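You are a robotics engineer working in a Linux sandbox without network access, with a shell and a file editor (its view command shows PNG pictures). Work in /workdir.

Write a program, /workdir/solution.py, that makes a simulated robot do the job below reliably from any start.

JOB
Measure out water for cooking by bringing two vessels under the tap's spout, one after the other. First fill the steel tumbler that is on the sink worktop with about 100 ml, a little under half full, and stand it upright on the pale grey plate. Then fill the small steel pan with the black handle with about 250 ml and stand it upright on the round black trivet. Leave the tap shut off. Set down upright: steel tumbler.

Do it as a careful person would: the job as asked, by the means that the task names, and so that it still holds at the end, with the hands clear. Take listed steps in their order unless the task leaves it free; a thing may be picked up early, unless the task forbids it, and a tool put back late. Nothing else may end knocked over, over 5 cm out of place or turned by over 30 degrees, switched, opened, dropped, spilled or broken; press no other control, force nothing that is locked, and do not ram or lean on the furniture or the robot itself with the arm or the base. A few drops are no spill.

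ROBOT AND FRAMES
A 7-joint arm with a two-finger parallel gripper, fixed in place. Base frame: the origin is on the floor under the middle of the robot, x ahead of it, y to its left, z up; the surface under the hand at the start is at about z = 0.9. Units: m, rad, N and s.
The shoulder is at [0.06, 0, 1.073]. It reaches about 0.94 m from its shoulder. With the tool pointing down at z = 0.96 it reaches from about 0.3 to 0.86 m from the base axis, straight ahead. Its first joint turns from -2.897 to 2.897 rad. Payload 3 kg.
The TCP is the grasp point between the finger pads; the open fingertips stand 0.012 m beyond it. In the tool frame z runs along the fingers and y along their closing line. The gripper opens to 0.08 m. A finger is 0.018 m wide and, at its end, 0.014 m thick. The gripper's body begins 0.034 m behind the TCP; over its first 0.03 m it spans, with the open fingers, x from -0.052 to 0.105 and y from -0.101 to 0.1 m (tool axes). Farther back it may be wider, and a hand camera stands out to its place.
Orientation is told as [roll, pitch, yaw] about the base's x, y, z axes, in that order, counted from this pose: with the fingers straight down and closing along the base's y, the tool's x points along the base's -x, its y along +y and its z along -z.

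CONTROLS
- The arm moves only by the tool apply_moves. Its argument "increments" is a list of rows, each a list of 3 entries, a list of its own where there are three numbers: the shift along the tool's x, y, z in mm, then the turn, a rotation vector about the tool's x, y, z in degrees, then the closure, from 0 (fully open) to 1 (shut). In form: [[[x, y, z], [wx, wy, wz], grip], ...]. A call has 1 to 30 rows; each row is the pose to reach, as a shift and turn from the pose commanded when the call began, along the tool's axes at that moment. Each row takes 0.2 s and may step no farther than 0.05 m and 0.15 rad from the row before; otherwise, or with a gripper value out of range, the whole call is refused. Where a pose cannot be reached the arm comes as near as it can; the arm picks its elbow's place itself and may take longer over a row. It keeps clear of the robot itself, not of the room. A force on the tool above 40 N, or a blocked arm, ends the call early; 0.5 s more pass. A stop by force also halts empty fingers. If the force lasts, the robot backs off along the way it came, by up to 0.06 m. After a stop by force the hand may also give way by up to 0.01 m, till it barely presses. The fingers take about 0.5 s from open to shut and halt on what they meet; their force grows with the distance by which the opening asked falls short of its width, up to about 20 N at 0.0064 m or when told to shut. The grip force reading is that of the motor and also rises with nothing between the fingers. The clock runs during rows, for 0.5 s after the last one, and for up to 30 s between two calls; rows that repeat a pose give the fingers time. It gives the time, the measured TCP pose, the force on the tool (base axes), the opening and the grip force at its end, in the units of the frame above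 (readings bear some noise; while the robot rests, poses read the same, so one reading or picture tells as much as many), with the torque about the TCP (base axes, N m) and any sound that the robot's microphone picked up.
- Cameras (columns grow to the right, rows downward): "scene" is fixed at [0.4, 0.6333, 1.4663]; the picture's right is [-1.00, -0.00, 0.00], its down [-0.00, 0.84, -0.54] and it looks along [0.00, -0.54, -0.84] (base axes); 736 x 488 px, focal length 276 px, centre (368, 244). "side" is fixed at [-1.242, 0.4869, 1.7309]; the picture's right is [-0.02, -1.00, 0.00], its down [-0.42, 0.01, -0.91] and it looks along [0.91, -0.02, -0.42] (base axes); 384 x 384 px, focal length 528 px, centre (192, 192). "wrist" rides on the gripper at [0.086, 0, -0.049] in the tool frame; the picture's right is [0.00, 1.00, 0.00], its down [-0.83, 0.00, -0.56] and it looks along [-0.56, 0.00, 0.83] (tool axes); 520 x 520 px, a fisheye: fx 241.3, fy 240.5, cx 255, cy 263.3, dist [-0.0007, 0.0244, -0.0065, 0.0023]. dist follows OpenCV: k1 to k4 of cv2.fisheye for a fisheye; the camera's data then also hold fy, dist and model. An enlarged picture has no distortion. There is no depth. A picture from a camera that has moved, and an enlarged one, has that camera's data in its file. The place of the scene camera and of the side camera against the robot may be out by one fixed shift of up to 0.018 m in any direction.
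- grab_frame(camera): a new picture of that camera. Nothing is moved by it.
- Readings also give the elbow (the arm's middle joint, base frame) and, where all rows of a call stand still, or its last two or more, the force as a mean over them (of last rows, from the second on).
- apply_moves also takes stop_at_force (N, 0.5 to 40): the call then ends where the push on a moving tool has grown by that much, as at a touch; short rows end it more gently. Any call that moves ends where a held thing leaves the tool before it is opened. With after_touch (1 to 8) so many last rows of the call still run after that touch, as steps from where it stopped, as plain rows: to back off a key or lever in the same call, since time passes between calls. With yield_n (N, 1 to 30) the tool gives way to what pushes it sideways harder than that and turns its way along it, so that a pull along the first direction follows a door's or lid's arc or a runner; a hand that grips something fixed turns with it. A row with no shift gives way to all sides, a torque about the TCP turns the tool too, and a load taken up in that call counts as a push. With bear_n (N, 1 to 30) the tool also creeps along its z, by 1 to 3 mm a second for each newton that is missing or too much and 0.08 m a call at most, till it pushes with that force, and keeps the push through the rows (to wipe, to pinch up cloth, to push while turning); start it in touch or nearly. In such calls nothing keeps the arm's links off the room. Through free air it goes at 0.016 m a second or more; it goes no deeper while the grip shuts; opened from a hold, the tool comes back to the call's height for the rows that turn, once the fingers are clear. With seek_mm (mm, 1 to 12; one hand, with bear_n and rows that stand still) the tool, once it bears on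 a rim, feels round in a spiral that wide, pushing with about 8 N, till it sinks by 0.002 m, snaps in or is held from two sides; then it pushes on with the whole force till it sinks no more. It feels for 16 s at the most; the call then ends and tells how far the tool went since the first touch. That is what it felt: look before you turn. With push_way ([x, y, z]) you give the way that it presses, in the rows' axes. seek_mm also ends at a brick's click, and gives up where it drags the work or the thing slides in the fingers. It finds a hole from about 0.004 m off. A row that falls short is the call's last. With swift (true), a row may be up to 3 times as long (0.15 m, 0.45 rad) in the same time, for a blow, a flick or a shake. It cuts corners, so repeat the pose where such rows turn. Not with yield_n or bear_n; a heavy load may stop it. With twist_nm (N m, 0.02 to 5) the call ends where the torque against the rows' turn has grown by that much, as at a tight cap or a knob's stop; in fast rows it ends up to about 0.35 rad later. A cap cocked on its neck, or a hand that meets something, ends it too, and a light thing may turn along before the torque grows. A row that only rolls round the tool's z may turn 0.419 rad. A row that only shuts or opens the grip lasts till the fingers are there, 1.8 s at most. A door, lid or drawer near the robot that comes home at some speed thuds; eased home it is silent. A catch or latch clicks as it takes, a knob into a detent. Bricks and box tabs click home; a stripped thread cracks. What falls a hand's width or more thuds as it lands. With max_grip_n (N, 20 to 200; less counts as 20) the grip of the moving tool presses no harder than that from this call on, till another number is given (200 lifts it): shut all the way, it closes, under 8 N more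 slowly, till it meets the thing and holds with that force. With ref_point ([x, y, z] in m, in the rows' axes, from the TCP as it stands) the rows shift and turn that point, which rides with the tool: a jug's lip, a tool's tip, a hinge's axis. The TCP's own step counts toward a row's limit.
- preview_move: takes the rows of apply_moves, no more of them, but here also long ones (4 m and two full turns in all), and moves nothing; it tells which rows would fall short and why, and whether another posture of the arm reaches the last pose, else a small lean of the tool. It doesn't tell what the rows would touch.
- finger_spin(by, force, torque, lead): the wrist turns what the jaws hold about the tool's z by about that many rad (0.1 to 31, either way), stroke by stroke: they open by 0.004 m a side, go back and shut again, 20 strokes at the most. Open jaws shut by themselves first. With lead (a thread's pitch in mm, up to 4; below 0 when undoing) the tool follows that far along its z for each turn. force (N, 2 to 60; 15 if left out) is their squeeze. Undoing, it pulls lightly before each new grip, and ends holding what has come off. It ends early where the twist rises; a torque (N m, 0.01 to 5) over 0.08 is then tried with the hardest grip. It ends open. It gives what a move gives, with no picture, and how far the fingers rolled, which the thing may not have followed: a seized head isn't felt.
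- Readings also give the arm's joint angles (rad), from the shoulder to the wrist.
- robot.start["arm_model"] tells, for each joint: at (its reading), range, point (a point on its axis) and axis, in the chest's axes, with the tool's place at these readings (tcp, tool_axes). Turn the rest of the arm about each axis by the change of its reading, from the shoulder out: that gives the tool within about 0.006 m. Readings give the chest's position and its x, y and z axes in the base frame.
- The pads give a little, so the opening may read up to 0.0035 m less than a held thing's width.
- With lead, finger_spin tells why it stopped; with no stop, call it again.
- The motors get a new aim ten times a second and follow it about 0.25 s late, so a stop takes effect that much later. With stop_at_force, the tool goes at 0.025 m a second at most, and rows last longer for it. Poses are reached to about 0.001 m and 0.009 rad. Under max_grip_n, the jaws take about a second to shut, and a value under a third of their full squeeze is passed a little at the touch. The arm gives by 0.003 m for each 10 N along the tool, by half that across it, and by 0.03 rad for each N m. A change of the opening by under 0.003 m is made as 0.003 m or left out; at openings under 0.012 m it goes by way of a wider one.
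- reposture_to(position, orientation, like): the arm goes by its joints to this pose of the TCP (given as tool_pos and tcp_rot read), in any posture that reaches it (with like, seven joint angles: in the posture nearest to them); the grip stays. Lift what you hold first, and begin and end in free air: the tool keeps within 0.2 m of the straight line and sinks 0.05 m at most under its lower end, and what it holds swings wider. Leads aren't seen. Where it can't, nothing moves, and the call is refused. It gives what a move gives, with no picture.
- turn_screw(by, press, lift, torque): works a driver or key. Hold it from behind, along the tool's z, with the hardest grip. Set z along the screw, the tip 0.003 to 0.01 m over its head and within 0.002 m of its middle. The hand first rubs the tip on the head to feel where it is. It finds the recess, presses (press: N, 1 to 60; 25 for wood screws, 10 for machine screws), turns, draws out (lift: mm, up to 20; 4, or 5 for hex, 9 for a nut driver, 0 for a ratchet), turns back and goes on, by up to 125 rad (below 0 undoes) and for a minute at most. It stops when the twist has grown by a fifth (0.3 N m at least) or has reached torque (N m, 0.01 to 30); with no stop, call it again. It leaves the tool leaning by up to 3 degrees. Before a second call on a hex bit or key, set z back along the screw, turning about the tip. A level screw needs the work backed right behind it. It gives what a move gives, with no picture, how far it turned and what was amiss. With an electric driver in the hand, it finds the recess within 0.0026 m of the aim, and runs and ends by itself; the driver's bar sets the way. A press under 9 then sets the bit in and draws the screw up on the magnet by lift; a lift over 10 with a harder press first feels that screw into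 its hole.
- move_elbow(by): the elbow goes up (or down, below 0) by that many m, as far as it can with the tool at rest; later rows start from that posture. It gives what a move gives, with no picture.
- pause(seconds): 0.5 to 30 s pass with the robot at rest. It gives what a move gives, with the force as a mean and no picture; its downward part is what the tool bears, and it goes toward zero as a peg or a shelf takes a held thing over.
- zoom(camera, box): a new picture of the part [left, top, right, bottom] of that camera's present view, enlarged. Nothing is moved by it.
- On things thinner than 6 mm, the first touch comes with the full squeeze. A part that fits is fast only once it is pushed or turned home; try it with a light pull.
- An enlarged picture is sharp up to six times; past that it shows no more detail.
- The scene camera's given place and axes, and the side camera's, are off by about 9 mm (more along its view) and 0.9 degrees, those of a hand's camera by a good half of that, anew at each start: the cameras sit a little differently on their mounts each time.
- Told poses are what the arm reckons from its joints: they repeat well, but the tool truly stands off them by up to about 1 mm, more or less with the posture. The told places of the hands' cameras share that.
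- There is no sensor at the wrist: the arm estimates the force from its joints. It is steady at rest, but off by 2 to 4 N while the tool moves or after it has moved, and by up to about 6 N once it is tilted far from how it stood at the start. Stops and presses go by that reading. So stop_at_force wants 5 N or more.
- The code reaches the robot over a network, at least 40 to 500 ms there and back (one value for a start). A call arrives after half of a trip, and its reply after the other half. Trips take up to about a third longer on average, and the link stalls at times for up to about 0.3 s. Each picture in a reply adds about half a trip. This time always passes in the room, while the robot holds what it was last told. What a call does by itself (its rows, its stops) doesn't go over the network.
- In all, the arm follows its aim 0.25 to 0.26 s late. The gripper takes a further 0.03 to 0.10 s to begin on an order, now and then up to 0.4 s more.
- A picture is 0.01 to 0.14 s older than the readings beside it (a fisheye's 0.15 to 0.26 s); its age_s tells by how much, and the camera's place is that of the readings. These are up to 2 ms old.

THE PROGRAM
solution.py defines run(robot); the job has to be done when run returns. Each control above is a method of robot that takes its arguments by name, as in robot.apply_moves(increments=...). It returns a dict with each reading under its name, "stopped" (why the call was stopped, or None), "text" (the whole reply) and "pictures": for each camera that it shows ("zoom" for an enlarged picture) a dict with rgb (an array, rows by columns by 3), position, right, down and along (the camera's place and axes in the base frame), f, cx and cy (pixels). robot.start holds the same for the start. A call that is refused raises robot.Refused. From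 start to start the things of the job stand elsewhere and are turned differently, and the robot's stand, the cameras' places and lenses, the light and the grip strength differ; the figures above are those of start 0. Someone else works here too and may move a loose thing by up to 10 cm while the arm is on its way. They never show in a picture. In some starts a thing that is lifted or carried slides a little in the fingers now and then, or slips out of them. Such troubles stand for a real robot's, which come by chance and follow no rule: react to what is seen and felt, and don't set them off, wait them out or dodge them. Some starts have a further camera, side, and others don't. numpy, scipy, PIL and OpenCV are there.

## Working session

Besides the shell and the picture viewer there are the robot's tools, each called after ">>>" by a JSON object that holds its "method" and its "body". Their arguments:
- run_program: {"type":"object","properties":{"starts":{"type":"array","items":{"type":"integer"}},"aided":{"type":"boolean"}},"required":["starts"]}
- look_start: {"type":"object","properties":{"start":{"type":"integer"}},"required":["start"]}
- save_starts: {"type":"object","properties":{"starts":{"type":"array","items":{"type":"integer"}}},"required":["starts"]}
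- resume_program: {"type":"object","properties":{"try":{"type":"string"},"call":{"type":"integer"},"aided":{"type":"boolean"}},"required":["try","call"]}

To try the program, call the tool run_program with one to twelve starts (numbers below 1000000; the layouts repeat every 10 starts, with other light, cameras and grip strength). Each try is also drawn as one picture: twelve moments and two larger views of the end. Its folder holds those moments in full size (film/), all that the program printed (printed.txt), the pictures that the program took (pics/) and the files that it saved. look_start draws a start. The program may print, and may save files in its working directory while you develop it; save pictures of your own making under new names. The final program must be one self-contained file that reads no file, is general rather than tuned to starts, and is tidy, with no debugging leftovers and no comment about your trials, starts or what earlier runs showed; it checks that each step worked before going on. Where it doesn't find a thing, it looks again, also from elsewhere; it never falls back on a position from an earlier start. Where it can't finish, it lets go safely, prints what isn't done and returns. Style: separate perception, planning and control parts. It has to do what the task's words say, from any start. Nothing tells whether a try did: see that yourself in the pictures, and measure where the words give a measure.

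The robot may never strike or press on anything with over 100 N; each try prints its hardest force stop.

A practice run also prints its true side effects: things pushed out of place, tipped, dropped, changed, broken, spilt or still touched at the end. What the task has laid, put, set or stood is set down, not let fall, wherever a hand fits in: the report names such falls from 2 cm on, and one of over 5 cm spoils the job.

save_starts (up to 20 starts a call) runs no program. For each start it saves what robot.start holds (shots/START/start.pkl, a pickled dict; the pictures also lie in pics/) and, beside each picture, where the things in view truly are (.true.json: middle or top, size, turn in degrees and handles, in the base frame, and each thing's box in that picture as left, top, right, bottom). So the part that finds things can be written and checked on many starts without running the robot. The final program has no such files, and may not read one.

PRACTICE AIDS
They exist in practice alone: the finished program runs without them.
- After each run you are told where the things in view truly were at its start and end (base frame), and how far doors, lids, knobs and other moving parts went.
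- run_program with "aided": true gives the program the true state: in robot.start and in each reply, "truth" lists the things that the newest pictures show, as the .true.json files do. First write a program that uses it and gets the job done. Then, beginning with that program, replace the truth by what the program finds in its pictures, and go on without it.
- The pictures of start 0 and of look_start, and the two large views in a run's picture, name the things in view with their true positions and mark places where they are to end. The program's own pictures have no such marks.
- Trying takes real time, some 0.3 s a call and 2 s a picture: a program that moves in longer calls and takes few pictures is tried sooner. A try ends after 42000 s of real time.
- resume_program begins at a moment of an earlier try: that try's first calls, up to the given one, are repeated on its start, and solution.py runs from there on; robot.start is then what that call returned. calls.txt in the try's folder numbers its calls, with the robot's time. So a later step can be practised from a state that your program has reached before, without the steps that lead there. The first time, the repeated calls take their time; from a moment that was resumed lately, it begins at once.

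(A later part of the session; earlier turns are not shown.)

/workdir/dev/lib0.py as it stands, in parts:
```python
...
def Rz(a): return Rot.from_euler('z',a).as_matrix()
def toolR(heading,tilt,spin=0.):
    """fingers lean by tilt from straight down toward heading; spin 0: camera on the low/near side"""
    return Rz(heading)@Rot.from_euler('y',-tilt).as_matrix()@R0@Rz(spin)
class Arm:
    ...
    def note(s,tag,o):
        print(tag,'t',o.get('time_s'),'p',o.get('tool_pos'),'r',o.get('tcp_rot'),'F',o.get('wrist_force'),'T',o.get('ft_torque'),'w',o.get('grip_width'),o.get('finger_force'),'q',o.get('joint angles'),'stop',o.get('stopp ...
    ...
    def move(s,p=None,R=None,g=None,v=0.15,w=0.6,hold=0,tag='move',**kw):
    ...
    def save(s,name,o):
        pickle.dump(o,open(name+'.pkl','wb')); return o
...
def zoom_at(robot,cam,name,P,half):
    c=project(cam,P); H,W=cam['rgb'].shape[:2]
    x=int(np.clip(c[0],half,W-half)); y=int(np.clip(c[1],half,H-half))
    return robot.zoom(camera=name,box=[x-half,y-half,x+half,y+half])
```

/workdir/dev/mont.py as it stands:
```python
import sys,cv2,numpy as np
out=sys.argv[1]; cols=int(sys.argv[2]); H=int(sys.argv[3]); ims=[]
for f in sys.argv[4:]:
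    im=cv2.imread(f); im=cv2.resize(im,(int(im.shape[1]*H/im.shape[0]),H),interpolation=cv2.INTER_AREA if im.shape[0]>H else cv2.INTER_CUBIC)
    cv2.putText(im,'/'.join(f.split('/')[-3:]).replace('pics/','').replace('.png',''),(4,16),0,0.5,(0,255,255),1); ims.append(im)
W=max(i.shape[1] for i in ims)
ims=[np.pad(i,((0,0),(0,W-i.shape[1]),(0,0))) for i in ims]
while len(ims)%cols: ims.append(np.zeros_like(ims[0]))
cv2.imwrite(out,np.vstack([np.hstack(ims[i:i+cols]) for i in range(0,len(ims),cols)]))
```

View /workdir/v/m.png

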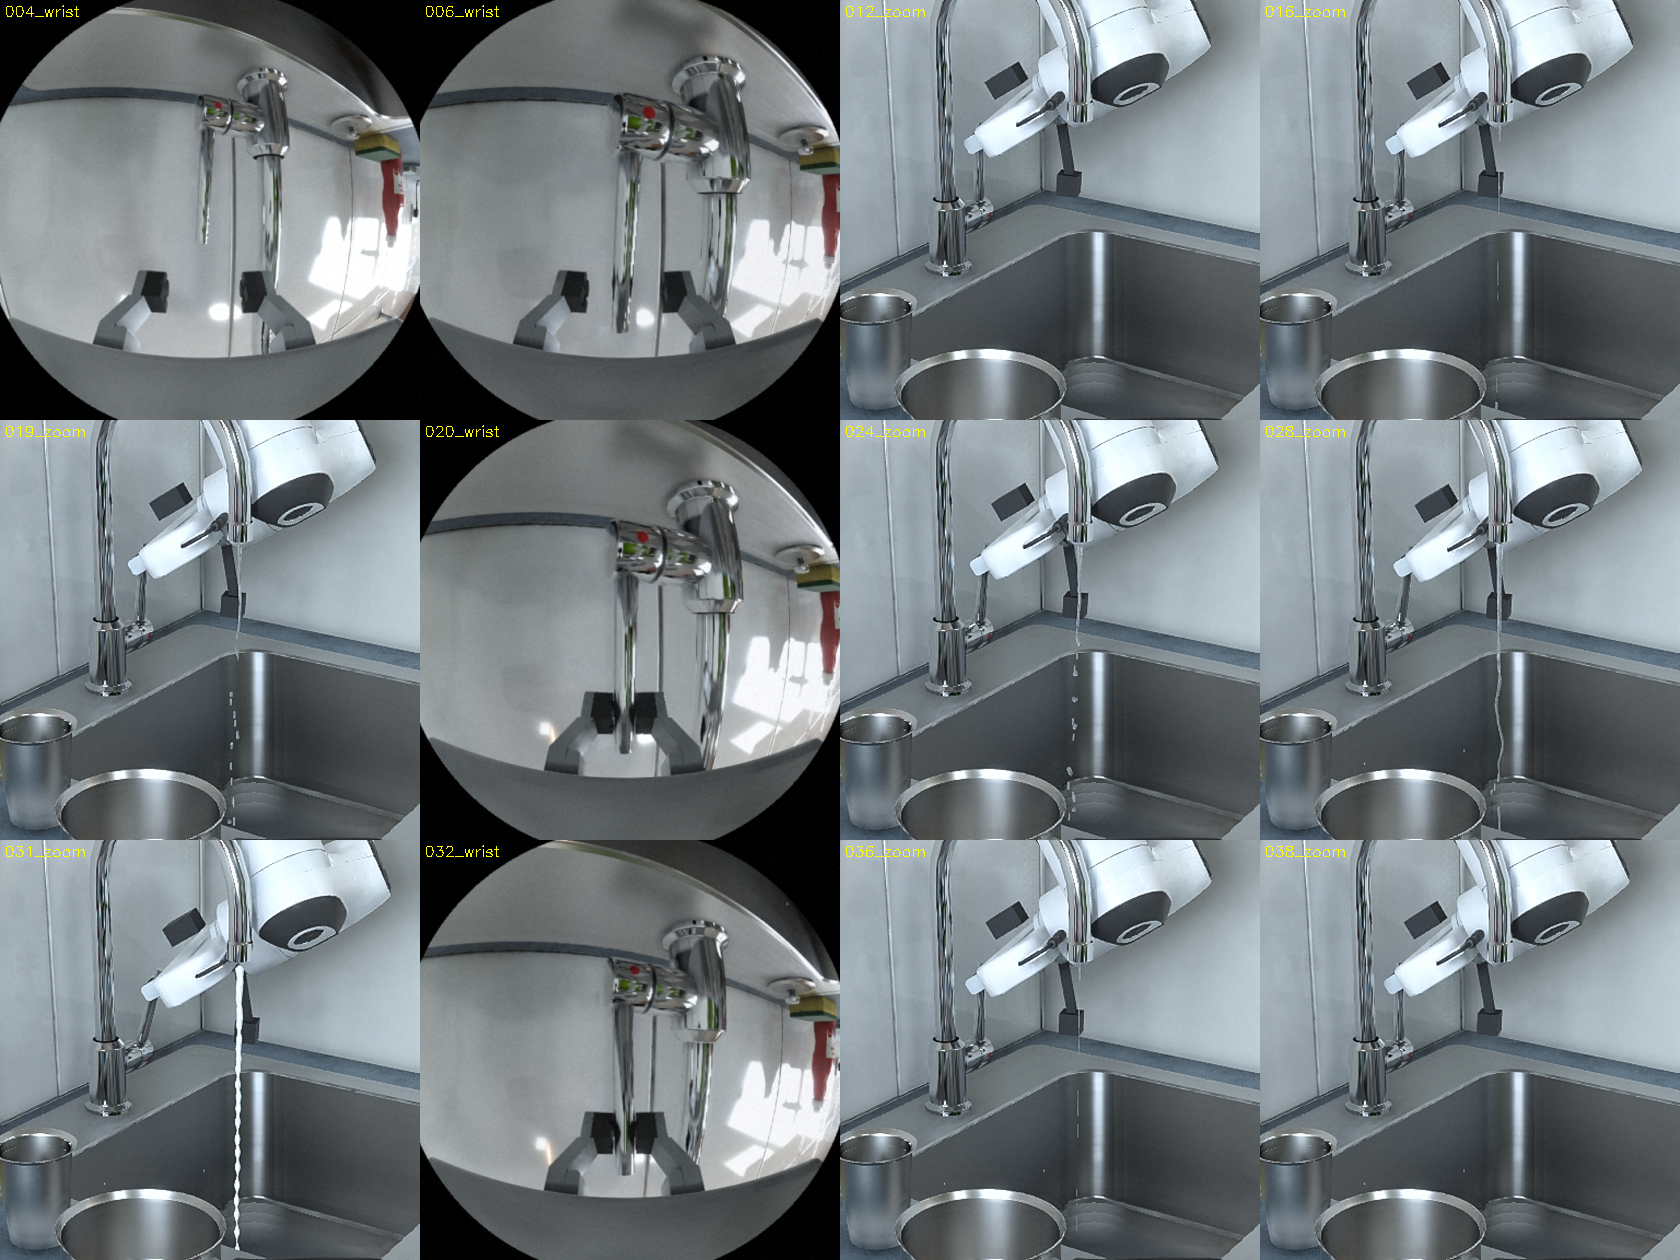

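```bash
cd /workdir/dev && cat >> lib0.py <<'EOF'
def tr(o,name):
    for t in o.get('truth') or []:
        if t['name']==name: return t
def short(o,*names):
    for n in names:
        t=tr(o,n)
        if t: print('   TRUE',{k:v for k,v in t.items() if k not in ('moves','axis','pivot','shut_open','box')})
EOF
cat > e3.py <<'EOF'
def run(robot):
    a=Arm(robot); st=robot.start; c=st['pictures']['side']
    T=np.array([0.646,0.099,0.975]); hd=np.radians(10); d=np.array([np.cos(hd),np.sin(hd),0]); up=np.array([0,0,1.])
    R=toolR(hd,np.radians(25))
    a.move([0.42,0.05,1.2],toolR(0,0.2),g=0)
    a.move(T-0.028*d+0.08*up,R)
    a.move(T-0.028*d,v=0.05,stop_at_force=8)
    o=a.save('s0',zoom_at(robot,c,'side',T+0.03*up,50)); short(o,'steel tumbler')
    a.move(T-0.003*d,v=0.03,stop_at_force=8)
    o=a.save('s1',zoom_at(robot,c,'side',T+0.03*up,50)); short(o,'steel tumbler')
    o=a.save('w1',robot.grab_frame(camera='wrist'))
    a.move(g=1.0,tag='grip'); a.note('pause',robot.pause(seconds=0.5))
    o=a.save('s2',zoom_at(robot,c,'side',T+0.03*up,50)); short(o,'steel tumbler')
    o=a.save('w2',robot.grab_frame(camera='wrist'))
    a.move(a.p+0.05*up,v=0.05); a.note('pause',robot.pause(seconds=0.5))
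    o=a.save('s3',zoom_at(robot,c,'side',T+0.06*up,50)); short(o,'steel tumbler')
    a.move(R=toolR(hd,np.radians(50))); a.note('pause',robot.pause(seconds=0.5))
    o=a.save('s4',zoom_at(robot,c,'side',T+0.06*up,50)); short(o,'steel tumbler')
    a.move(R=R)
    a.move(a.p-0.055*up,v=0.05,stop_at_force=6)
    a.move(g=0); a.move(T-0.028*d,v=0.03); a.move(T-0.028*d+0.12*up)
    o=a.save('s5',zoom_at(robot,c,'side',T+0.03*up,50)); short(o,'steel tumbler')
    # pan
    C=np.array([0.498,0.14,0.9]); G=C+np.array([-0.10,0,0.063]); R=toolR(0,0)
    a.move(G+0.13*up,R,g=0.3)
    o=a.save('w3',robot.grab_frame(camera='wrist'))
    a.move(G,v=0.05,stop_at_force=8)
    a.move(g=1.0,tag='grip'); a.note('pause',robot.pause(seconds=0.5))
    o=a.save('s6',zoom_at(robot,c,'side',G+0.03*up,80)); short(o,'milk pan')
    a.move(a.p+0.04*up,v=0.05); a.note('pause',robot.pause(seconds=1))
    o=a.save('s7',zoom_at(robot,c,'side',G+0.03*up,80)); short(o,'milk pan')
    o=a.save('w4',robot.grab_frame(camera='wrist'))
    a.note('pause',robot.pause(seconds=10))
    o=a.save('s8',zoom_at(robot,c,'side',G+0.03*up,80)); short(o,'milk pan')
    a.move(a.p-0.04*up,v=0.05,stop_at_force=8)
    a.move(g=0.3); a.move(a.p+0.12*up)
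EOF
cat lib0.py kin0.py e3.py > ../solution.py
cat > show.sh <<'EOF'
#!/bin/bash
# usage: show.sh rundir cols height
cd /workdir/runs/$1*; cut -c1-${4:-210} printed.txt; python3 /workdir/dev/mont.py /workdir/v/m.png ${2:-4} ${3:-420} $(ls pics/*.png | grep -v 000_)
EOF
chmod +x show.sh
```

```text
(no output)
```

>>> {"method": "run_program", "body": {"starts": [1], "aided": true}}

```text
start 1: the program ran to its end; ended at 72 s after 38 calls; force stops 0; side effects: none; picture: runs/005_start1/film.png
truly, at the start (base frame, m): steel tumbler middle [0.646, 0.099, 0.947], turned -148.0 degrees; side plate middle [0.6, 0.33, 0.911], turned -90.0 degrees; milk pan middle [0.425, 0.143, 0.949], turned 180.0 degrees; trivet middle [0.375, 0.385, 0.909], turned -99.0 degrees; tap spout middle [0.71, -0.189, 1.172], turned to 0.0 degrees (shut 0.0, open 60.0); tap lever middle [0.788, -0.248, 0.972], turned to 0.0 degrees (shut 0.0, open 40.0)
truly, at the end (base frame, m): steel tumbler middle [0.646, 0.099, 0.947], turned -148.0 degrees; side plate middle [0.6, 0.33, 0.911], turned -90.0 degrees; milk pan middle [0.425, 0.143, 0.949], turned 180.0 degrees; trivet middle [0.375, 0.385, 0.909], turned -99.0 degrees; washing-up liquid middle [0.79, 0.21, 1.012], turned -90.0 degrees; sponge middle [0.785, 0.1, 0.918]
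truly, parts that move: tap spout turns from 0 (shut) to 60 (open) degrees: 0 at the start, 0 to 0 on the way, 0 at the end; tap lever turns from 0 (shut) to 40 (open) degrees: 0 at the start, 0 to 0 on the way, 0 at the end
e
   TRUE {'name': 'steel tumbler', 'centre': [0.646, 0.099, 0.947], 'size': [0.078, 0.076, 0.094], 'yaw': -148.0, 'tilt': 0, 'foot_top_z': [0.9, 0.994]}
move t 39.0 p [0.3982, 0.1402, 1.0933] r [-0.002, -0.004, 0.0] F [-0.1, 2.1, 0.1] T [-0.34, -0.23, -0.1] w 0.0557 0.1 q [0.175, -0.599, 0.195, 2.578, 0.119, 1.155, 0.29] stop None
move t 45.7 p [0.3983, 0.1404, 0.9639] r [-0.002, 0.0, 0.0] F [-0.2, 1.5, -0.4] T [-0.35, -0.28, -0.15] w 0.0557 0.1 q [0.173, -0.398, 0.237, 2.782, 0.131, 0.752, 0.297] stop None
grip t 47.0 p [0.3982, 0.1404, 0.9641] r [0.0, 0.0, 0.0] F [-1.3, 1.4, 0.9] T [-0.41, -0.32, -0.22] w 0.0242 29.9 q [0.173, -0.398, 0.237, 2.782, 0.133, 0.752, 0.295] stop None
pause t 48.4 p [0.3982, 0.1404, 0.9641] r [-0.002, 0.0, 0.0] F [-1.3, 1.3, -0.1] T [-0.5, -0.29, -0.23] w 0.0242 30.5 q [0.173, -0.398, 0.237, 2.782, 0.133, 0.752, 0.295] stop None
   TRUE {'name': 'milk pan', 'centre': [0.425, 0.144, 0.949], 'size': [0.288, 0.145, 0.098], 'yaw': 180.0, 'tilt': 0, 'foot_top_z': [0.9, 0.998], 'handles': [[0.34, 0.14, 0.976]]}
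move t 50.9 p [0.3975, 0.1401, 1.0035] r [-0.002, 0.01, 0.0] F [-0.7, 1.1, -3.3] T [-0.13, -0.09, -0.04] w 0.0242 30.0 q [0.176, -0.478, 0.22, 2.728, 0.133, 0.897, 0.29] stop None
pause t 52.8 p [0.3979, 0.1395, 1.003] r [0.001, 0.005, 0.0] F [-0.9, 1.9, -4.3] T [-0.39, -0.05, -0.03] w 0.0242 30.1 q [0.176, -0.48, 0.22, 2.731, 0.134, 0.89, 0.286] stop None
   TRUE {'name': 'milk pan', 'centre': [0.424, 0.143, 0.985], 'size': [0.288, 0.145, 0.098], 'yaw': 180.0, 'tilt': 10, 'foot_top_z': [0.912, 1.058], 'handles': [[0.344, 0.14, 1.026]]}
pause t 64.9 p [0.3979, 0.1395, 1.003] r [0.001, 0.005, 0.0] F [-0.9, 1.9, -4.3] T [-0.38, -0.04, -0.03] w 0.0242 30.0 q [0.176, -0.48, 0.22, 2.731, 0.134, 0.89, 0.286] stop None
   TRUE {'name': 'milk pan', 'centre': [0.424, 0.143, 0.985], 'size': [0.288, 0.145, 0.098], 'yaw': 180.0, 'tilt': 10, 'foot_top_z': [0.912, 1.058], 'handles': [[0.344, 0.14, 1.026]]}
move t 68.0 p [0.3978, 0.1399, 0.9642] r [0.003, -0.003, 0.0] F [-0.6, 1.5, -1.3] T [-0.21, -0.39, -0.01] w 0.0242 30.2 q [0.175, -0.401, 0.234, 2.786, 0.136, 0.749, 0.291] stop None
move t 69.7 p [0.3978, 0.1399, 0.9643] r [0.003, -0.001, 0.0] F [-0.3, 1.3, -0.3] T [-0.27, -0.32, -0.03] w 0.0564 0.0 q [0.176, -0.401, 0.234, 2.786, 0.136, 0.75, 0.291] stop None
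move t 71.7 p [0.3983, 0.1396, 1.0835] r [0.0, 0.005, 0.0] F [-0.5, 0.8, -0.5] T [-0.19, -0.42, -0.17] w 0.0564 0.1 q [0.176, -0.586, 0.195, 2.594, 0.12, 1.134, 0.288] stop None
```

```bash
/workdir/dev/show.sh 005 4 420 | sed -E 's/ q \[.*\]//'
```

```text
move t 2.8 p [0.4192, 0.0504, 1.1998] r [-0.004, -0.201, 0.0] F [0.9, 1.8, -0.9] T [-0.14, -0.19, 0.01] w 0.0799 0.0 stop None
move t 5.7 p [0.6186, 0.094, 1.0556] r [0.003, -0.437, 0.173] F [-0.4, 1.7, -1.0] T [-0.38, -0.3, -0.03] w 0.0799 0.1 stop None
move t 9.8 p [0.6175, 0.0944, 0.9754] r [0.003, -0.437, 0.173] F [-0.9, 1.9, -0.3] T [-0.27, -0.32, 0.11] w 0.0799 0.1 stop None
   TRUE {'name': 'steel tumbler', 'centre': [0.646, 0.099, 0.947], 'size': [0.078, 0.076, 0.094], 'yaw': -148.0, 'tilt': 0, 'foot_top_z': [0.9, 0.994]}
move t 12.3 p [0.6434, 0.0986, 0.9749] r [0.002, -0.437, 0.173] F [-0.7, 2.7, -2.3] T [-0.33, -0.36, -0.05] w 0.0799 0.0 stop None
   TRUE {'name': 'steel tumbler', 'centre': [0.646, 0.099, 0.947], 'size': [0.078, 0.076, 0.094], 'yaw': -148.0, 'tilt': 0, 'foot_top_z': [0.9, 0.994]}
grip t 15.3 p [0.6433, 0.0986, 0.975] r [0.003, -0.437, 0.173] F [-0.8, 2.4, -2.2] T [-0.31, -0.38, -0.05] w 0.0658 29.5 stop None
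pause t 16.7 p [0.6433, 0.0986, 0.975] r [0.003, -0.437, 0.173] F [-0.8, 2.4, -2.2] T [-0.29, -0.37, -0.06] w 0.0658 29.5 stop None
   TRUE {'name': 'steel tumbler', 'centre': [0.646, 0.1, 0.947], 'size': [0.078, 0.076, 0.094], 'yaw': -148.0, 'tilt': 0, 'foot_top_z': [0.9, 0.994]}
move t 19.8 p [0.6425, 0.0992, 1.0252] r [0.003, -0.437, 0.171] F [-0.2, 3.1, -2.7] T [-0.42, -0.23, -0.11] w 0.0658 30.1 stop None
pause t 21.2 p [0.6426, 0.0993, 1.0251] r [0.003, -0.437, 0.173] F [-0.2, 3.1, -2.8] T [-0.43, -0.23, -0.12] w 0.0658 29.8 stop None
   TRUE {'name': 'steel tumbler', 'centre': [0.645, 0.1, 0.997], 'size': [0.078, 0.076, 0.094], 'yaw': -148.0, 'tilt': 0, 'foot_top_z': [0.95, 1.044]}
move t 23.7 p [0.6425, 0.0984, 1.0246] r [0.002, -0.871, 0.171] F [-1.5, 5.6, -2.7] T [-0.48, -0.3, -0.35] w 0.0658 29.7 stop None
pause t 25.2 p [0.6429, 0.0985, 1.0251] r [0.002, -0.869, 0.173] F [-0.5, 5.7, -3.2] T [-0.59, -0.28, -0.22] w 0.0658 29.7 stop None
   TRUE {'name': 'steel tumbler', 'centre': [0.657, 0.102, 1.001], 'size': [0.078, 0.076, 0.094], 'yaw': -146.0, 'tilt': 25, 'foot_top_z': [0.937, 1.065]}
move t 27.5 p [0.6431, 0.0985, 1.0247] r [0.0, -0.438, 0.176] F [0.4, 3.4, -2.3] T [-0.34, -0.33, -0.05] w 0.0658 30.2 stop None
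STOPPED time_s: 30.9
tool_pos: [0.6429, 0.0988, 0.975]
tcp_rot: [0.0, -0.44, 0.175]
wrist_force: [-0.4, 2.6, 0.2]
ft_torque: [-0.33, -0.19, -0.07]
grip_width: 0.0658
finger_force: 29.4
joint angles: [0.093, 0.127, 0.073, 2.349, -0.017, 0.225, 0.003]
elbow: [0.1801, 0.017, 1.3759]
joints allow a turn about the tool's z of: [2.793, -4.363]
chest position: [-0.0001, -0.0001, 1.0729]
chest axes: [[1.0, 0.0, 0.0], [0.0, 1.0, 0.0], [0.0, 0.0, 1.0]]
stopped in row 6: the force on the tool changed by as much as was asked; the commanded pose now lies on the row's line, as far along as the tool got
move t 30.9 p [0.6429, 0.0988, 0.975] r [0.0, -0.44, 0.175] F [-0.4, 2.6, 0.2] T [-0.33, -0.19, -0.07] w 0.0658 29.4 stop stopped in row 6: the force on the 
move t 32.2 p [0.6429, 0.0988, 0.975] r [0.0, -0.44, 0.175] F [-0.3, 2.8, -0.5] T [-0.37, -0.22, -0.1] w 0.0797 0.1 stop None
move t 34.2 p [0.6182, 0.0943, 0.9751] r [0.0, -0.44, 0.176] F [-0.3, 3.0, -1.5] T [-0.48, -0.21, -0.2] w 0.0797 0.1 stop None
move t 35.9 p [0.6188, 0.0943, 1.0951] r [0.002, -0.44, 0.175] F [-1.6, 3.3, -1.4] T [-0.55, -0.5, -0.02] w 0.0797 0.0 stop None
   TRUE {'name': 'steel tumbler', 'centre': [0.646, 0.099, 0.947], 'size': [0.078, 0.076, 0.094], 'yaw': -148.0, 'tilt': 0, 'foot_top_z': [0.9, 0.994]}
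move t 39.0 p [0.3982, 0.1402, 1.0933] r [-0.002, -0.004, 0.0] F [-0.1, 2.1, 0.1] T [-0.34, -0.23, -0.1] w 0.0557 0.1 stop None
move t 45.7 p [0.3983, 0.1404, 0.9639] r [-0.002, 0.0, 0.0] F [-0.2, 1.5, -0.4] T [-0.35, -0.28, -0.15] w 0.0557 0.1 stop None
grip t 47.0 p [0.3982, 0.1404, 0.9641] r [0.0, 0.0, 0.0] F [-1.3, 1.4, 0.9] T [-0.41, -0.32, -0.22] w 0.0242 29.9 stop None
pause t 48.4 p [0.3982, 0.1404, 0.9641] r [-0.002, 0.0, 0.0] F [-1.3, 1.3, -0.1] T [-0.5, -0.29, -0.23] w 0.0242 30.5 stop None
   TRUE {'name': 'milk pan', 'centre': [0.425, 0.144, 0.949], 'size': [0.288, 0.145, 0.098], 'yaw': 180.0, 'tilt': 0, 'foot_top_z': [0.9, 0.998], 'handles': [[0.34, 0.14, 0.976]]}
move t 50.9 p [0.3975, 0.1401, 1.0035] r [-0.002, 0.01, 0.0] F [-0.7, 1.1, -3.3] T [-0.13, -0.09, -0.04] w 0.0242 30.0 stop None
pause t 52.8 p [0.3979, 0.1395, 1.003] r [0.001, 0.005, 0.0] F [-0.9, 1.9, -4.3] T [-0.39, -0.05, -0.03] w 0.0242 30.1 stop None
   TRUE {'name': 'milk pan', 'centre': [0.424, 0.143, 0.985], 'size': [0.288, 0.145, 0.098], 'yaw': 180.0, 'tilt': 10, 'foot_top_z': [0.912, 1.058], 'handles': [[0.344, 0.14, 1.026]]}
pause t 64.9 p [0.3979, 0.1395, 1.003] r [0.001, 0.005, 0.0] F [-0.9, 1.9, -4.3] T [-0.38, -0.04, -0.03] w 0.0242 30.0 stop None
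   TRUE {'name': 'milk pan', 'centre': [0.424, 0.143, 0.985], 'size': [0.288, 0.145, 0.098], 'yaw': 180.0, 'tilt': 10, 'foot_top_z': [0.912, 1.058], 'handles': [[0.344, 0.14, 1.026]]}
move t 68.0 p [0.3978, 0.1399, 0.9642] r [0.003, -0.003, 0.0] F [-0.6, 1.5, -1.3] T [-0.21, -0.39, -0.01] w 0.0242 30.2 stop None
move t 69.7 p [0.3978, 0.1399, 0.9643] r [0.003, -0.001, 0.0] F [-0.3, 1.3, -0.3] T [-0.27, -0.32, -0.03] w 0.0564 0.0 stop None
move t 71.7 p [0.3983, 0.1396, 1.0835] r [0.0, 0.005, 0.0] F [-0.5, 0.8, -0.5] T [-0.19, -0.42, -0.17] w 0.0564 0.1 stop None
```

View /workdir/v/m.png

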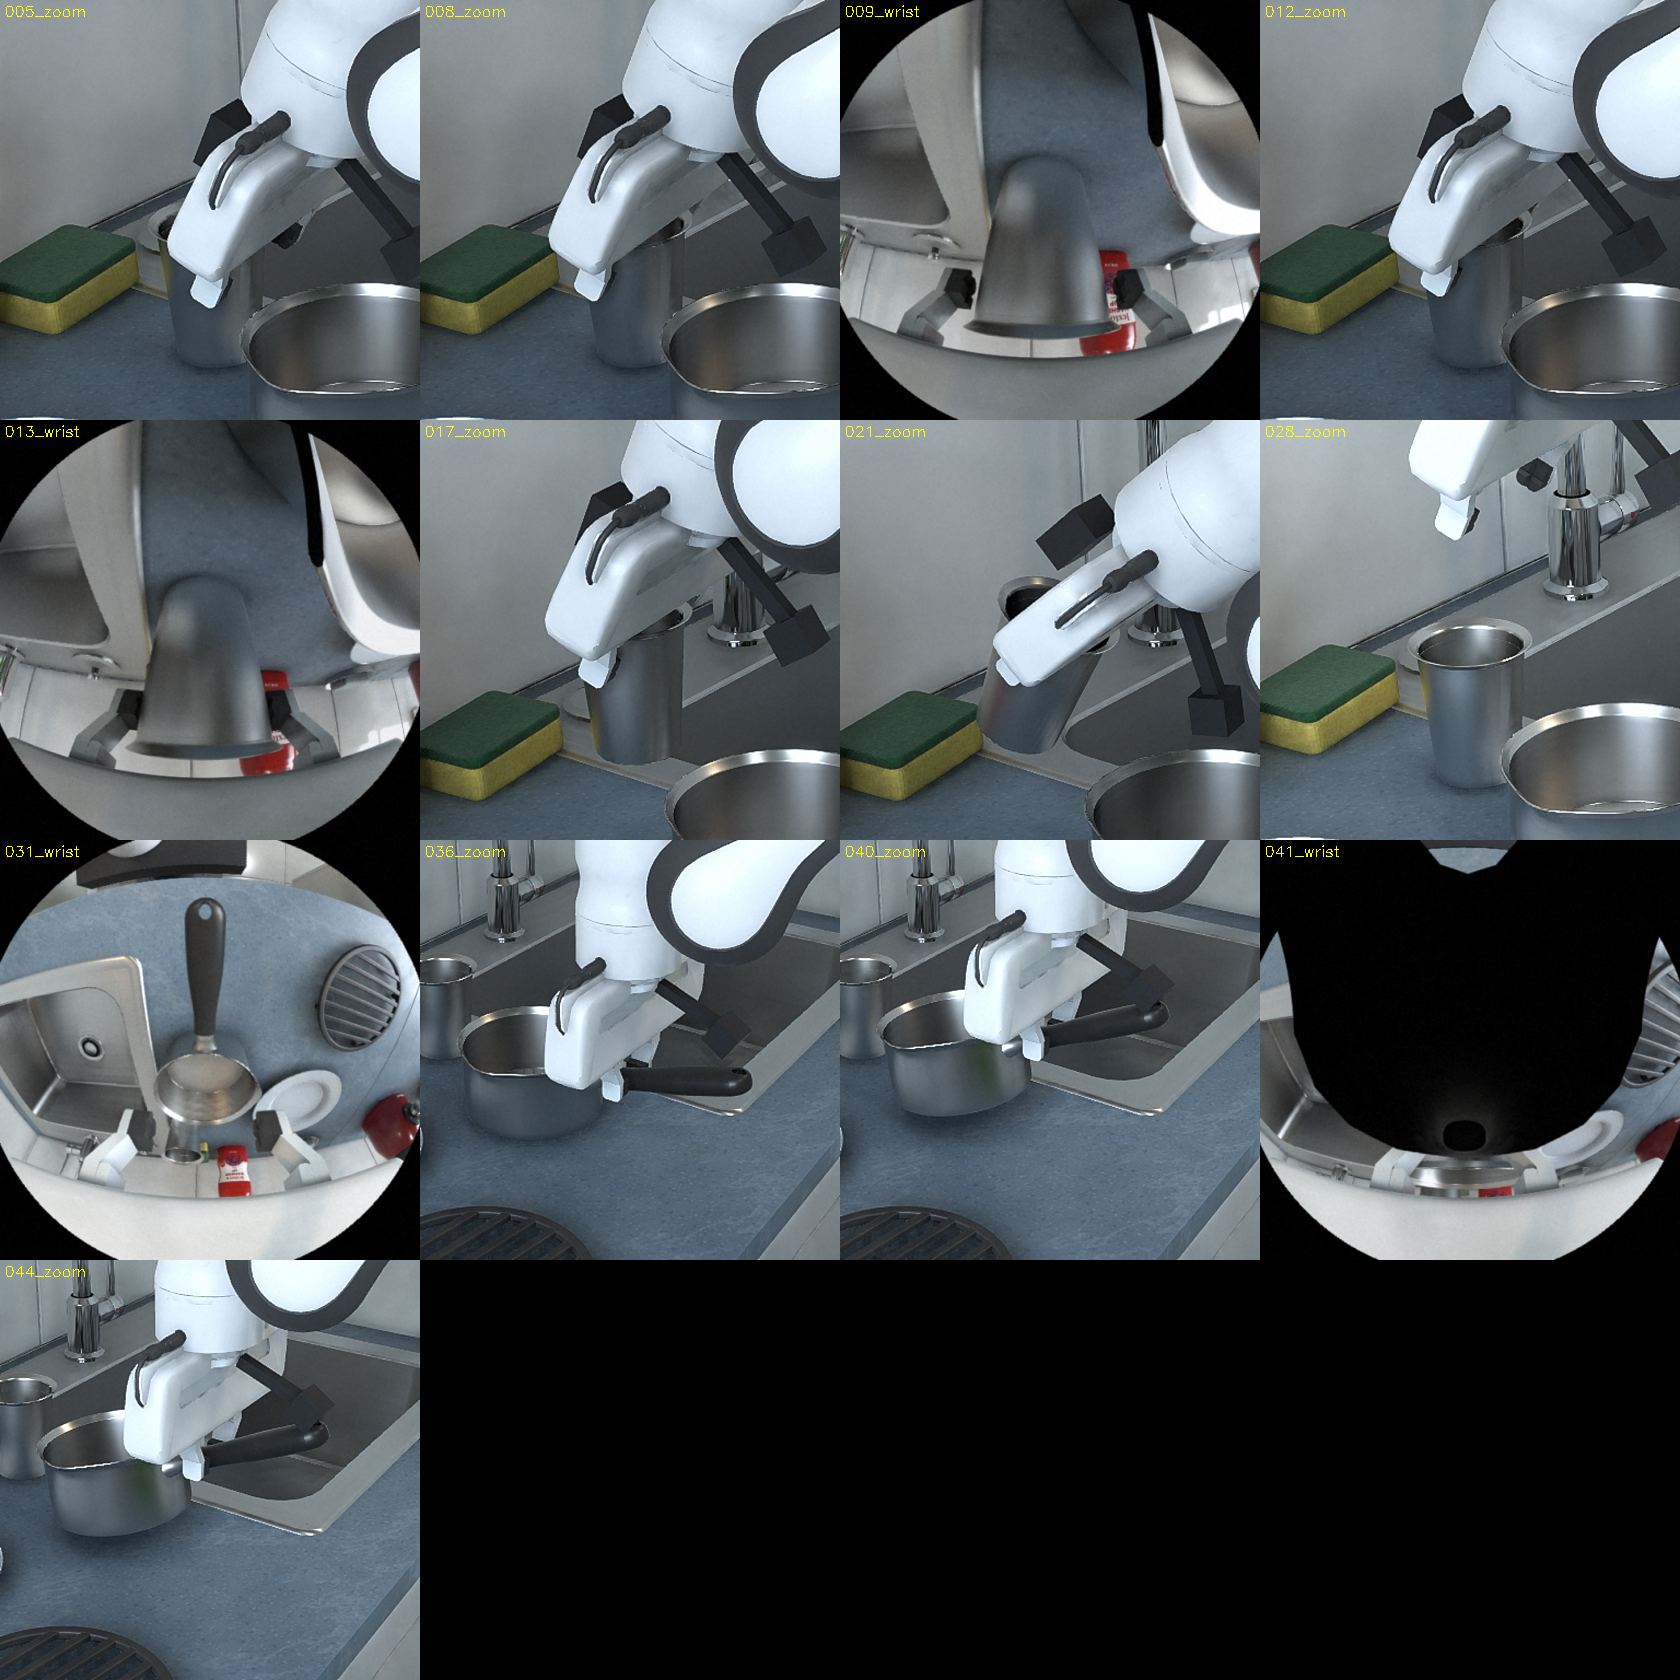

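```bash
cd /workdir/dev && cat > e4.py <<'EOF'
D=np.radians; up=np.array([0,0,1.])
def lever(a,frm,to):
    R=toolR(D(22),D(58)); piv=np.array([0.788,-0.254,0.952])
    def pose(d):
        Q=Rot.from_euler('y',-D(d)).as_matrix(); return piv+Q@np.array([0,0,0.086]),Q@R
    p,Rg=pose(frm)
    out=np.array([0.52,-0.36,1.12]); mid=p-0.05*Rg[:,2]; mid2=np.array([0.66,-0.33,1.08])
    a.move(out,toolR(D(10),D(45)),g=0.5); a.move(mid2,Rg); a.move(mid,Rg); a.move(p,Rg,v=0.05)
    a.move(g=1.0,tag='grip')
    a.move(*pose(to),v=0.02,w=0.1,tag='lever')
    a.move(g=0.5); a.move(a.p-0.05*a.R[:,2]); a.move(mid2); a.move(out,toolR(D(10),D(45)))
    a.move([0.42,-0.3,1.15],toolR(0,D(25)))
def run(robot):
    a=Arm(robot); st=robot.start; c=st['pictures']['side']
    a.move([0.42,-0.3,1.2],toolR(0,D(20)))
    lever(a,0,9)
    o=a.save('s0',zoom_at(robot,c,'side',[0.65,-0.19,1.1],90)); short(o,'tap lever','tap spout')
    T=np.array([0.646,0.099,0.975]); hd=D(10); d=np.array([np.cos(hd),np.sin(hd),0])
    R=toolR(hd,D(25))
    a.move([0.42,0.05,1.15],toolR(0,0.4),g=0)
    a.move(T-0.028*d+0.08*up,R); a.move(T-0.028*d,v=0.08); a.move(T-0.003*d,v=0.04)
    a.move(g=1.0,tag='grip'); a.move(a.p+0.06*up,v=0.08)
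    a.move([0.55,-0.05,1.03],toolR(0,D(25)))
    Rf=toolR(0,D(50)); F=np.array([0.598-0.009,-0.189,0.97])
    a.move(F-[0.06,0,0],Rf); a.note('pause',robot.pause(seconds=1));a.note('pause',robot.pause(seconds=1))
    a.move(F,v=0.15,tag='in')
    for i in range(8): a.note('pause',robot.pause(seconds=0.5))
    o=a.save('s1',zoom_at(robot,c,'side',[0.6,-0.19,1.02],60)); short(o,'steel tumbler')
    a.move(F-[0.06,0,0],v=0.15,tag='out')
    for i in range(3): a.note('pause',robot.pause(seconds=0.5))
    a.move([0.53,-0.05,1.05],toolR(0,D(25)))
    P=np.array([0.6,0.33,0.908+0.075]); hd=D(30); d=np.array([np.cos(hd),np.sin(hd),0])
    a.move(P+0.07*up,toolR(hd,D(25))); a.move(P+0.01*up); a.move(P-0.01*up,v=0.02,stop_at_force=6)
    a.move(g=0); a.move(a.p-0.025*d,v=0.04); a.move(a.p+0.1*up)
    o=a.save('w1',robot.grab_frame(camera='wrist')); short(o,'steel tumbler')
    a.move([0.62,0.33,1.12],toolR(0,0.0)); a.move([0.69,0.33,1.07],toolR(0,0.0))
    o=a.save('w2',robot.grab_frame(camera='wrist'))
    a.save('w2z',zoom_at(robot,o['pictures']['wrist'],'wrist',[0.6,0.33,0.96],90))
    a.move([0.45,0.2,1.15],toolR(0,0))
    C=np.array([0.5,0.14,0.9]); G=C+np.array([-0.10,0,0.063]); R=toolR(0,D(22),np.pi)
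    a.move(G+0.15*up,toolR(D(90),0)@Rz(0),g=0.3); a.move(R=toolR(D(175),0)); a.move(R=R)
    a.move(G+0.03*up); a.move(G,v=0.05,stop_at_force=8)
    a.move(g=1.0,tag='grip'); a.note('pause',robot.pause(seconds=0.5))
    o=a.save('s6',zoom_at(robot,c,'side',G+0.03*up,80)); short(o,'milk pan')
    a.move(a.p+0.05*up,v=0.05); a.note('pause',robot.pause(seconds=1))
    o=a.save('s7',zoom_at(robot,c,'side',G+0.03*up,80)); short(o,'milk pan')
    o=a.save('w4',robot.grab_frame(camera='wrist'))
    R=toolR(D(-10),D(30),np.pi); d=np.array([np.cos(D(-10)),np.sin(D(-10)),0]); F=np.array([0.598,-0.189,1.0])-0.12*d
    a.move(F-0.08*d+0.02*up,R); a.move(F-0.08*d); a.note('pause',robot.pause(seconds=1))
    a.move(F,tag='in')
    for i in range(10): a.note('pause',robot.pause(seconds=1))
    o=a.save('s8',zoom_at(robot,c,'side',[0.55,-0.19,1.02],80)); short(o,'milk pan')
    o=a.save('w5',robot.grab_frame(camera='wrist'))
    a.move(F-0.08*d,tag='out')
    for i in range(3): a.note('pause',robot.pause(seconds=1))
    o=a.save('w6',robot.grab_frame(camera='wrist')); short(o,'milk pan')
    hd=D(45); d=np.array([np.cos(hd),np.sin(hd),0]); P=np.array([0.375,0.385,0.918+0.063])-0.1*d
    a.move([0.38,0,1.04]); a.move(P+0.05*up,toolR(hd,D(26),np.pi))
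    o=a.save('w7',robot.grab_frame(camera='wrist')); short(o,'milk pan')
    a.move(P-0.005*up,v=0.02,stop_at_force=12)
    a.move(g=0.3); a.move(a.p+0.15*up)
    o=a.save('w8',robot.grab_frame(camera='wrist')); short(o,'milk pan')
    a.move([0.4,0,1.2],toolR(D(170),0)); a.move(R=toolR(D(80),0)); a.move([0.42,-0.3,1.2],toolR(0,D(20)))
    lever(a,8,-2)
    o=a.save('s9',zoom_at(robot,c,'side',[0.65,-0.19,1.1],90)); short(o,'tap lever','tap spout')
EOF
cat lib0.py kin0.py e4.py > ../solution.py
```

```text
(no output)
```

>>> {"method": "run_program", "body": {"starts": [1], "aided": true}}

```text
start 1: the program ran to its end; ended at 185 s after 105 calls; force stops 1, the hardest at 60 N; side effects: spilled 10 ml or g; sink sink tap spout was changed; milk pan was dropped, not set down; milk pan was let fall 16 cm into its place; picture: runs/006_start1/film.png
truly, at the start (base frame, m): steel tumbler middle [0.646, 0.099, 0.947], turned -148.0 degrees; side plate middle [0.6, 0.33, 0.911], turned -90.0 degrees; milk pan middle [0.425, 0.143, 0.949], turned 180.0 degrees; trivet middle [0.375, 0.385, 0.909], turned -99.0 degrees; tap spout middle [0.71, -0.189, 1.172], turned to 0.0 degrees (shut 0.0, open 60.0); tap lever middle [0.788, -0.248, 0.972], turned to 0.0 degrees (shut 0.0, open 40.0)
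truly, at the end (base frame, m): steel tumbler middle [0.602, 0.332, 0.952], turned -128.0 degrees; side plate middle [0.6, 0.33, 0.911], turned -90.0 degrees; milk pan middle [0.417, -0.05, 0.847], turned 156.0 degrees; trivet middle [0.375, 0.385, 0.909], turned -99.0 degrees; tap spout middle [0.713, -0.169, 1.172], turned to -14.4 degrees (shut 0.0, open 60.0); tap lever middle [0.788, -0.248, 0.972], turned to 1.1 degrees (shut 0.0, open 40.0)
truly, parts that move: tap spout turns from 0 (shut) to 60 (open) degrees: 0 at the start, -14.4 to 0 on the way, -14.4 at the end; tap lever turns from 0 (shut) to 40 (open) degrees: 0 at the start, 0 to 8.9 on the way, 1.1 at the end; mixer speed dial turns from 0 (shut) to 120 (open) degrees: 0 at the start, 0 to 0 on the way, 0 at the end
483, -0.874, -0.749, 2.227, -0.442, 1.433, -0.934] stop stopped in row 7: the force on the tool passed its limit at 60 N (the readings are from after the stop); the commanded pose is now the measured one
move t 165.6 p [0.522, -0.3584, 1.1243] r [0.019, -0.794, 0.157] F [-1.7, 3.8, -2.4] T [-0.4, -0.48, -0.2] w 0.0396 0.0 q [0.663, -0.536, -1.323, 2.269, 0.209, 0.506, -1.084] stop None
move t 167.7 p [0.662, -0.3286, 1.0853] r [-0.101, -1.152, 0.475] F [-0.6, 6.7, -3.0] T [-0.48, -0.53, -0.67] w 0.0396 0.0 q [1.299, -0.967, -1.679, 2.051, 0.204, 0.269, -1.41] stop None
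move t 169.4 p [0.7354, -0.2694, 1.0647] r [-0.103, -1.152, 0.473] F [-1.6, 5.3, -3.2] T [-0.2, -0.62, -0.5] w 0.0396 0.1 q [1.576, -0.981, -1.785, 1.955, 0.201, 0.131, -1.365] stop None
move t 171.5 p [0.7789, -0.2531, 1.0436] r [-0.103, -1.152, 0.475] F [-2.0, 5.6, -3.5] T [-0.33, -0.71, -0.51] w 0.0396 0.2 q [1.744, -1.028, -1.871, 1.831, 0.183, 0.106, -1.353] stop None
grip t 172.8 p [0.7788, -0.2531, 1.0439] r [-0.094, -1.152, 0.466] F [-1.7, 5.4, -3.4] T [-0.17, -0.64, -0.47] w 0.0118 29.9 q [1.744, -1.026, -1.871, 1.831, 0.183, 0.108, -1.351] stop None
lever t 175.5 p [0.7914, -0.2532, 1.0448] r [0.063, -0.995, 0.325] F [-8.0, 5.2, -2.8] T [-0.13, -0.34, -0.43] w 0.0115 29.6 q [1.88, -0.862, -2.044, 1.721, 0.204, 0.279, -1.159] stop None
move t 177.2 p [0.7914, -0.2532, 1.0448] r [0.068, -0.993, 0.318] F [-2.0, 4.9, -2.8] T [-0.39, -0.47, -0.44] w 0.0406 0.0 q [1.878, -0.862, -2.042, 1.721, 0.204, 0.283, -1.157] stop None
move t 178.6 p [0.7542, -0.2692, 1.0727] r [0.045, -0.993, 0.344] F [-0.8, 5.5, -2.3] T [-0.54, -0.49, -0.29] w 0.0406 0.1 q [1.717, -0.798, -1.943, 1.824, 0.218, 0.314, -1.176] stop None
move t 180.4 p [0.6622, -0.329, 1.0847] r [0.047, -0.993, 0.342] F [-0.8, 4.5, -2.3] T [-0.44, -0.47, -0.34] w 0.0406 0.0 q [1.354, -0.766, -1.768, 1.988, 0.26, 0.417, -1.293] stop None
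move t 182.5 p [0.5214, -0.3587, 1.1234] r [0.022, -0.796, 0.155] F [-1.4, 4.7, -1.4] T [-0.46, -0.49, -0.33] w 0.0406 0.0 q [0.653, -0.515, -1.314, 2.269, 0.257, 0.511, -1.119] stop None
move t 184.5 p [0.4208, -0.2991, 1.1538] r [0.012, -0.445, -0.012] F [-1.3, 3.3, -1.8] T [-0.58, -0.37, -0.15] w 0.0406 0.2 q [-0.026, -0.593, -0.668, 2.436, -0.105, 0.836, -0.604] stop None
   TRUE {'name': 'tap lever', 'centre': [0.788, -0.248, 0.972], 'handles': [[0.786, -0.254, 1.037]], 'now': 1.1}
   TRUE {'name': 'tap spout', 'centre': [0.713, -0.169, 1.172], 'handles': [[0.604, -0.141, 1.136]], 'now': -14.4}
```

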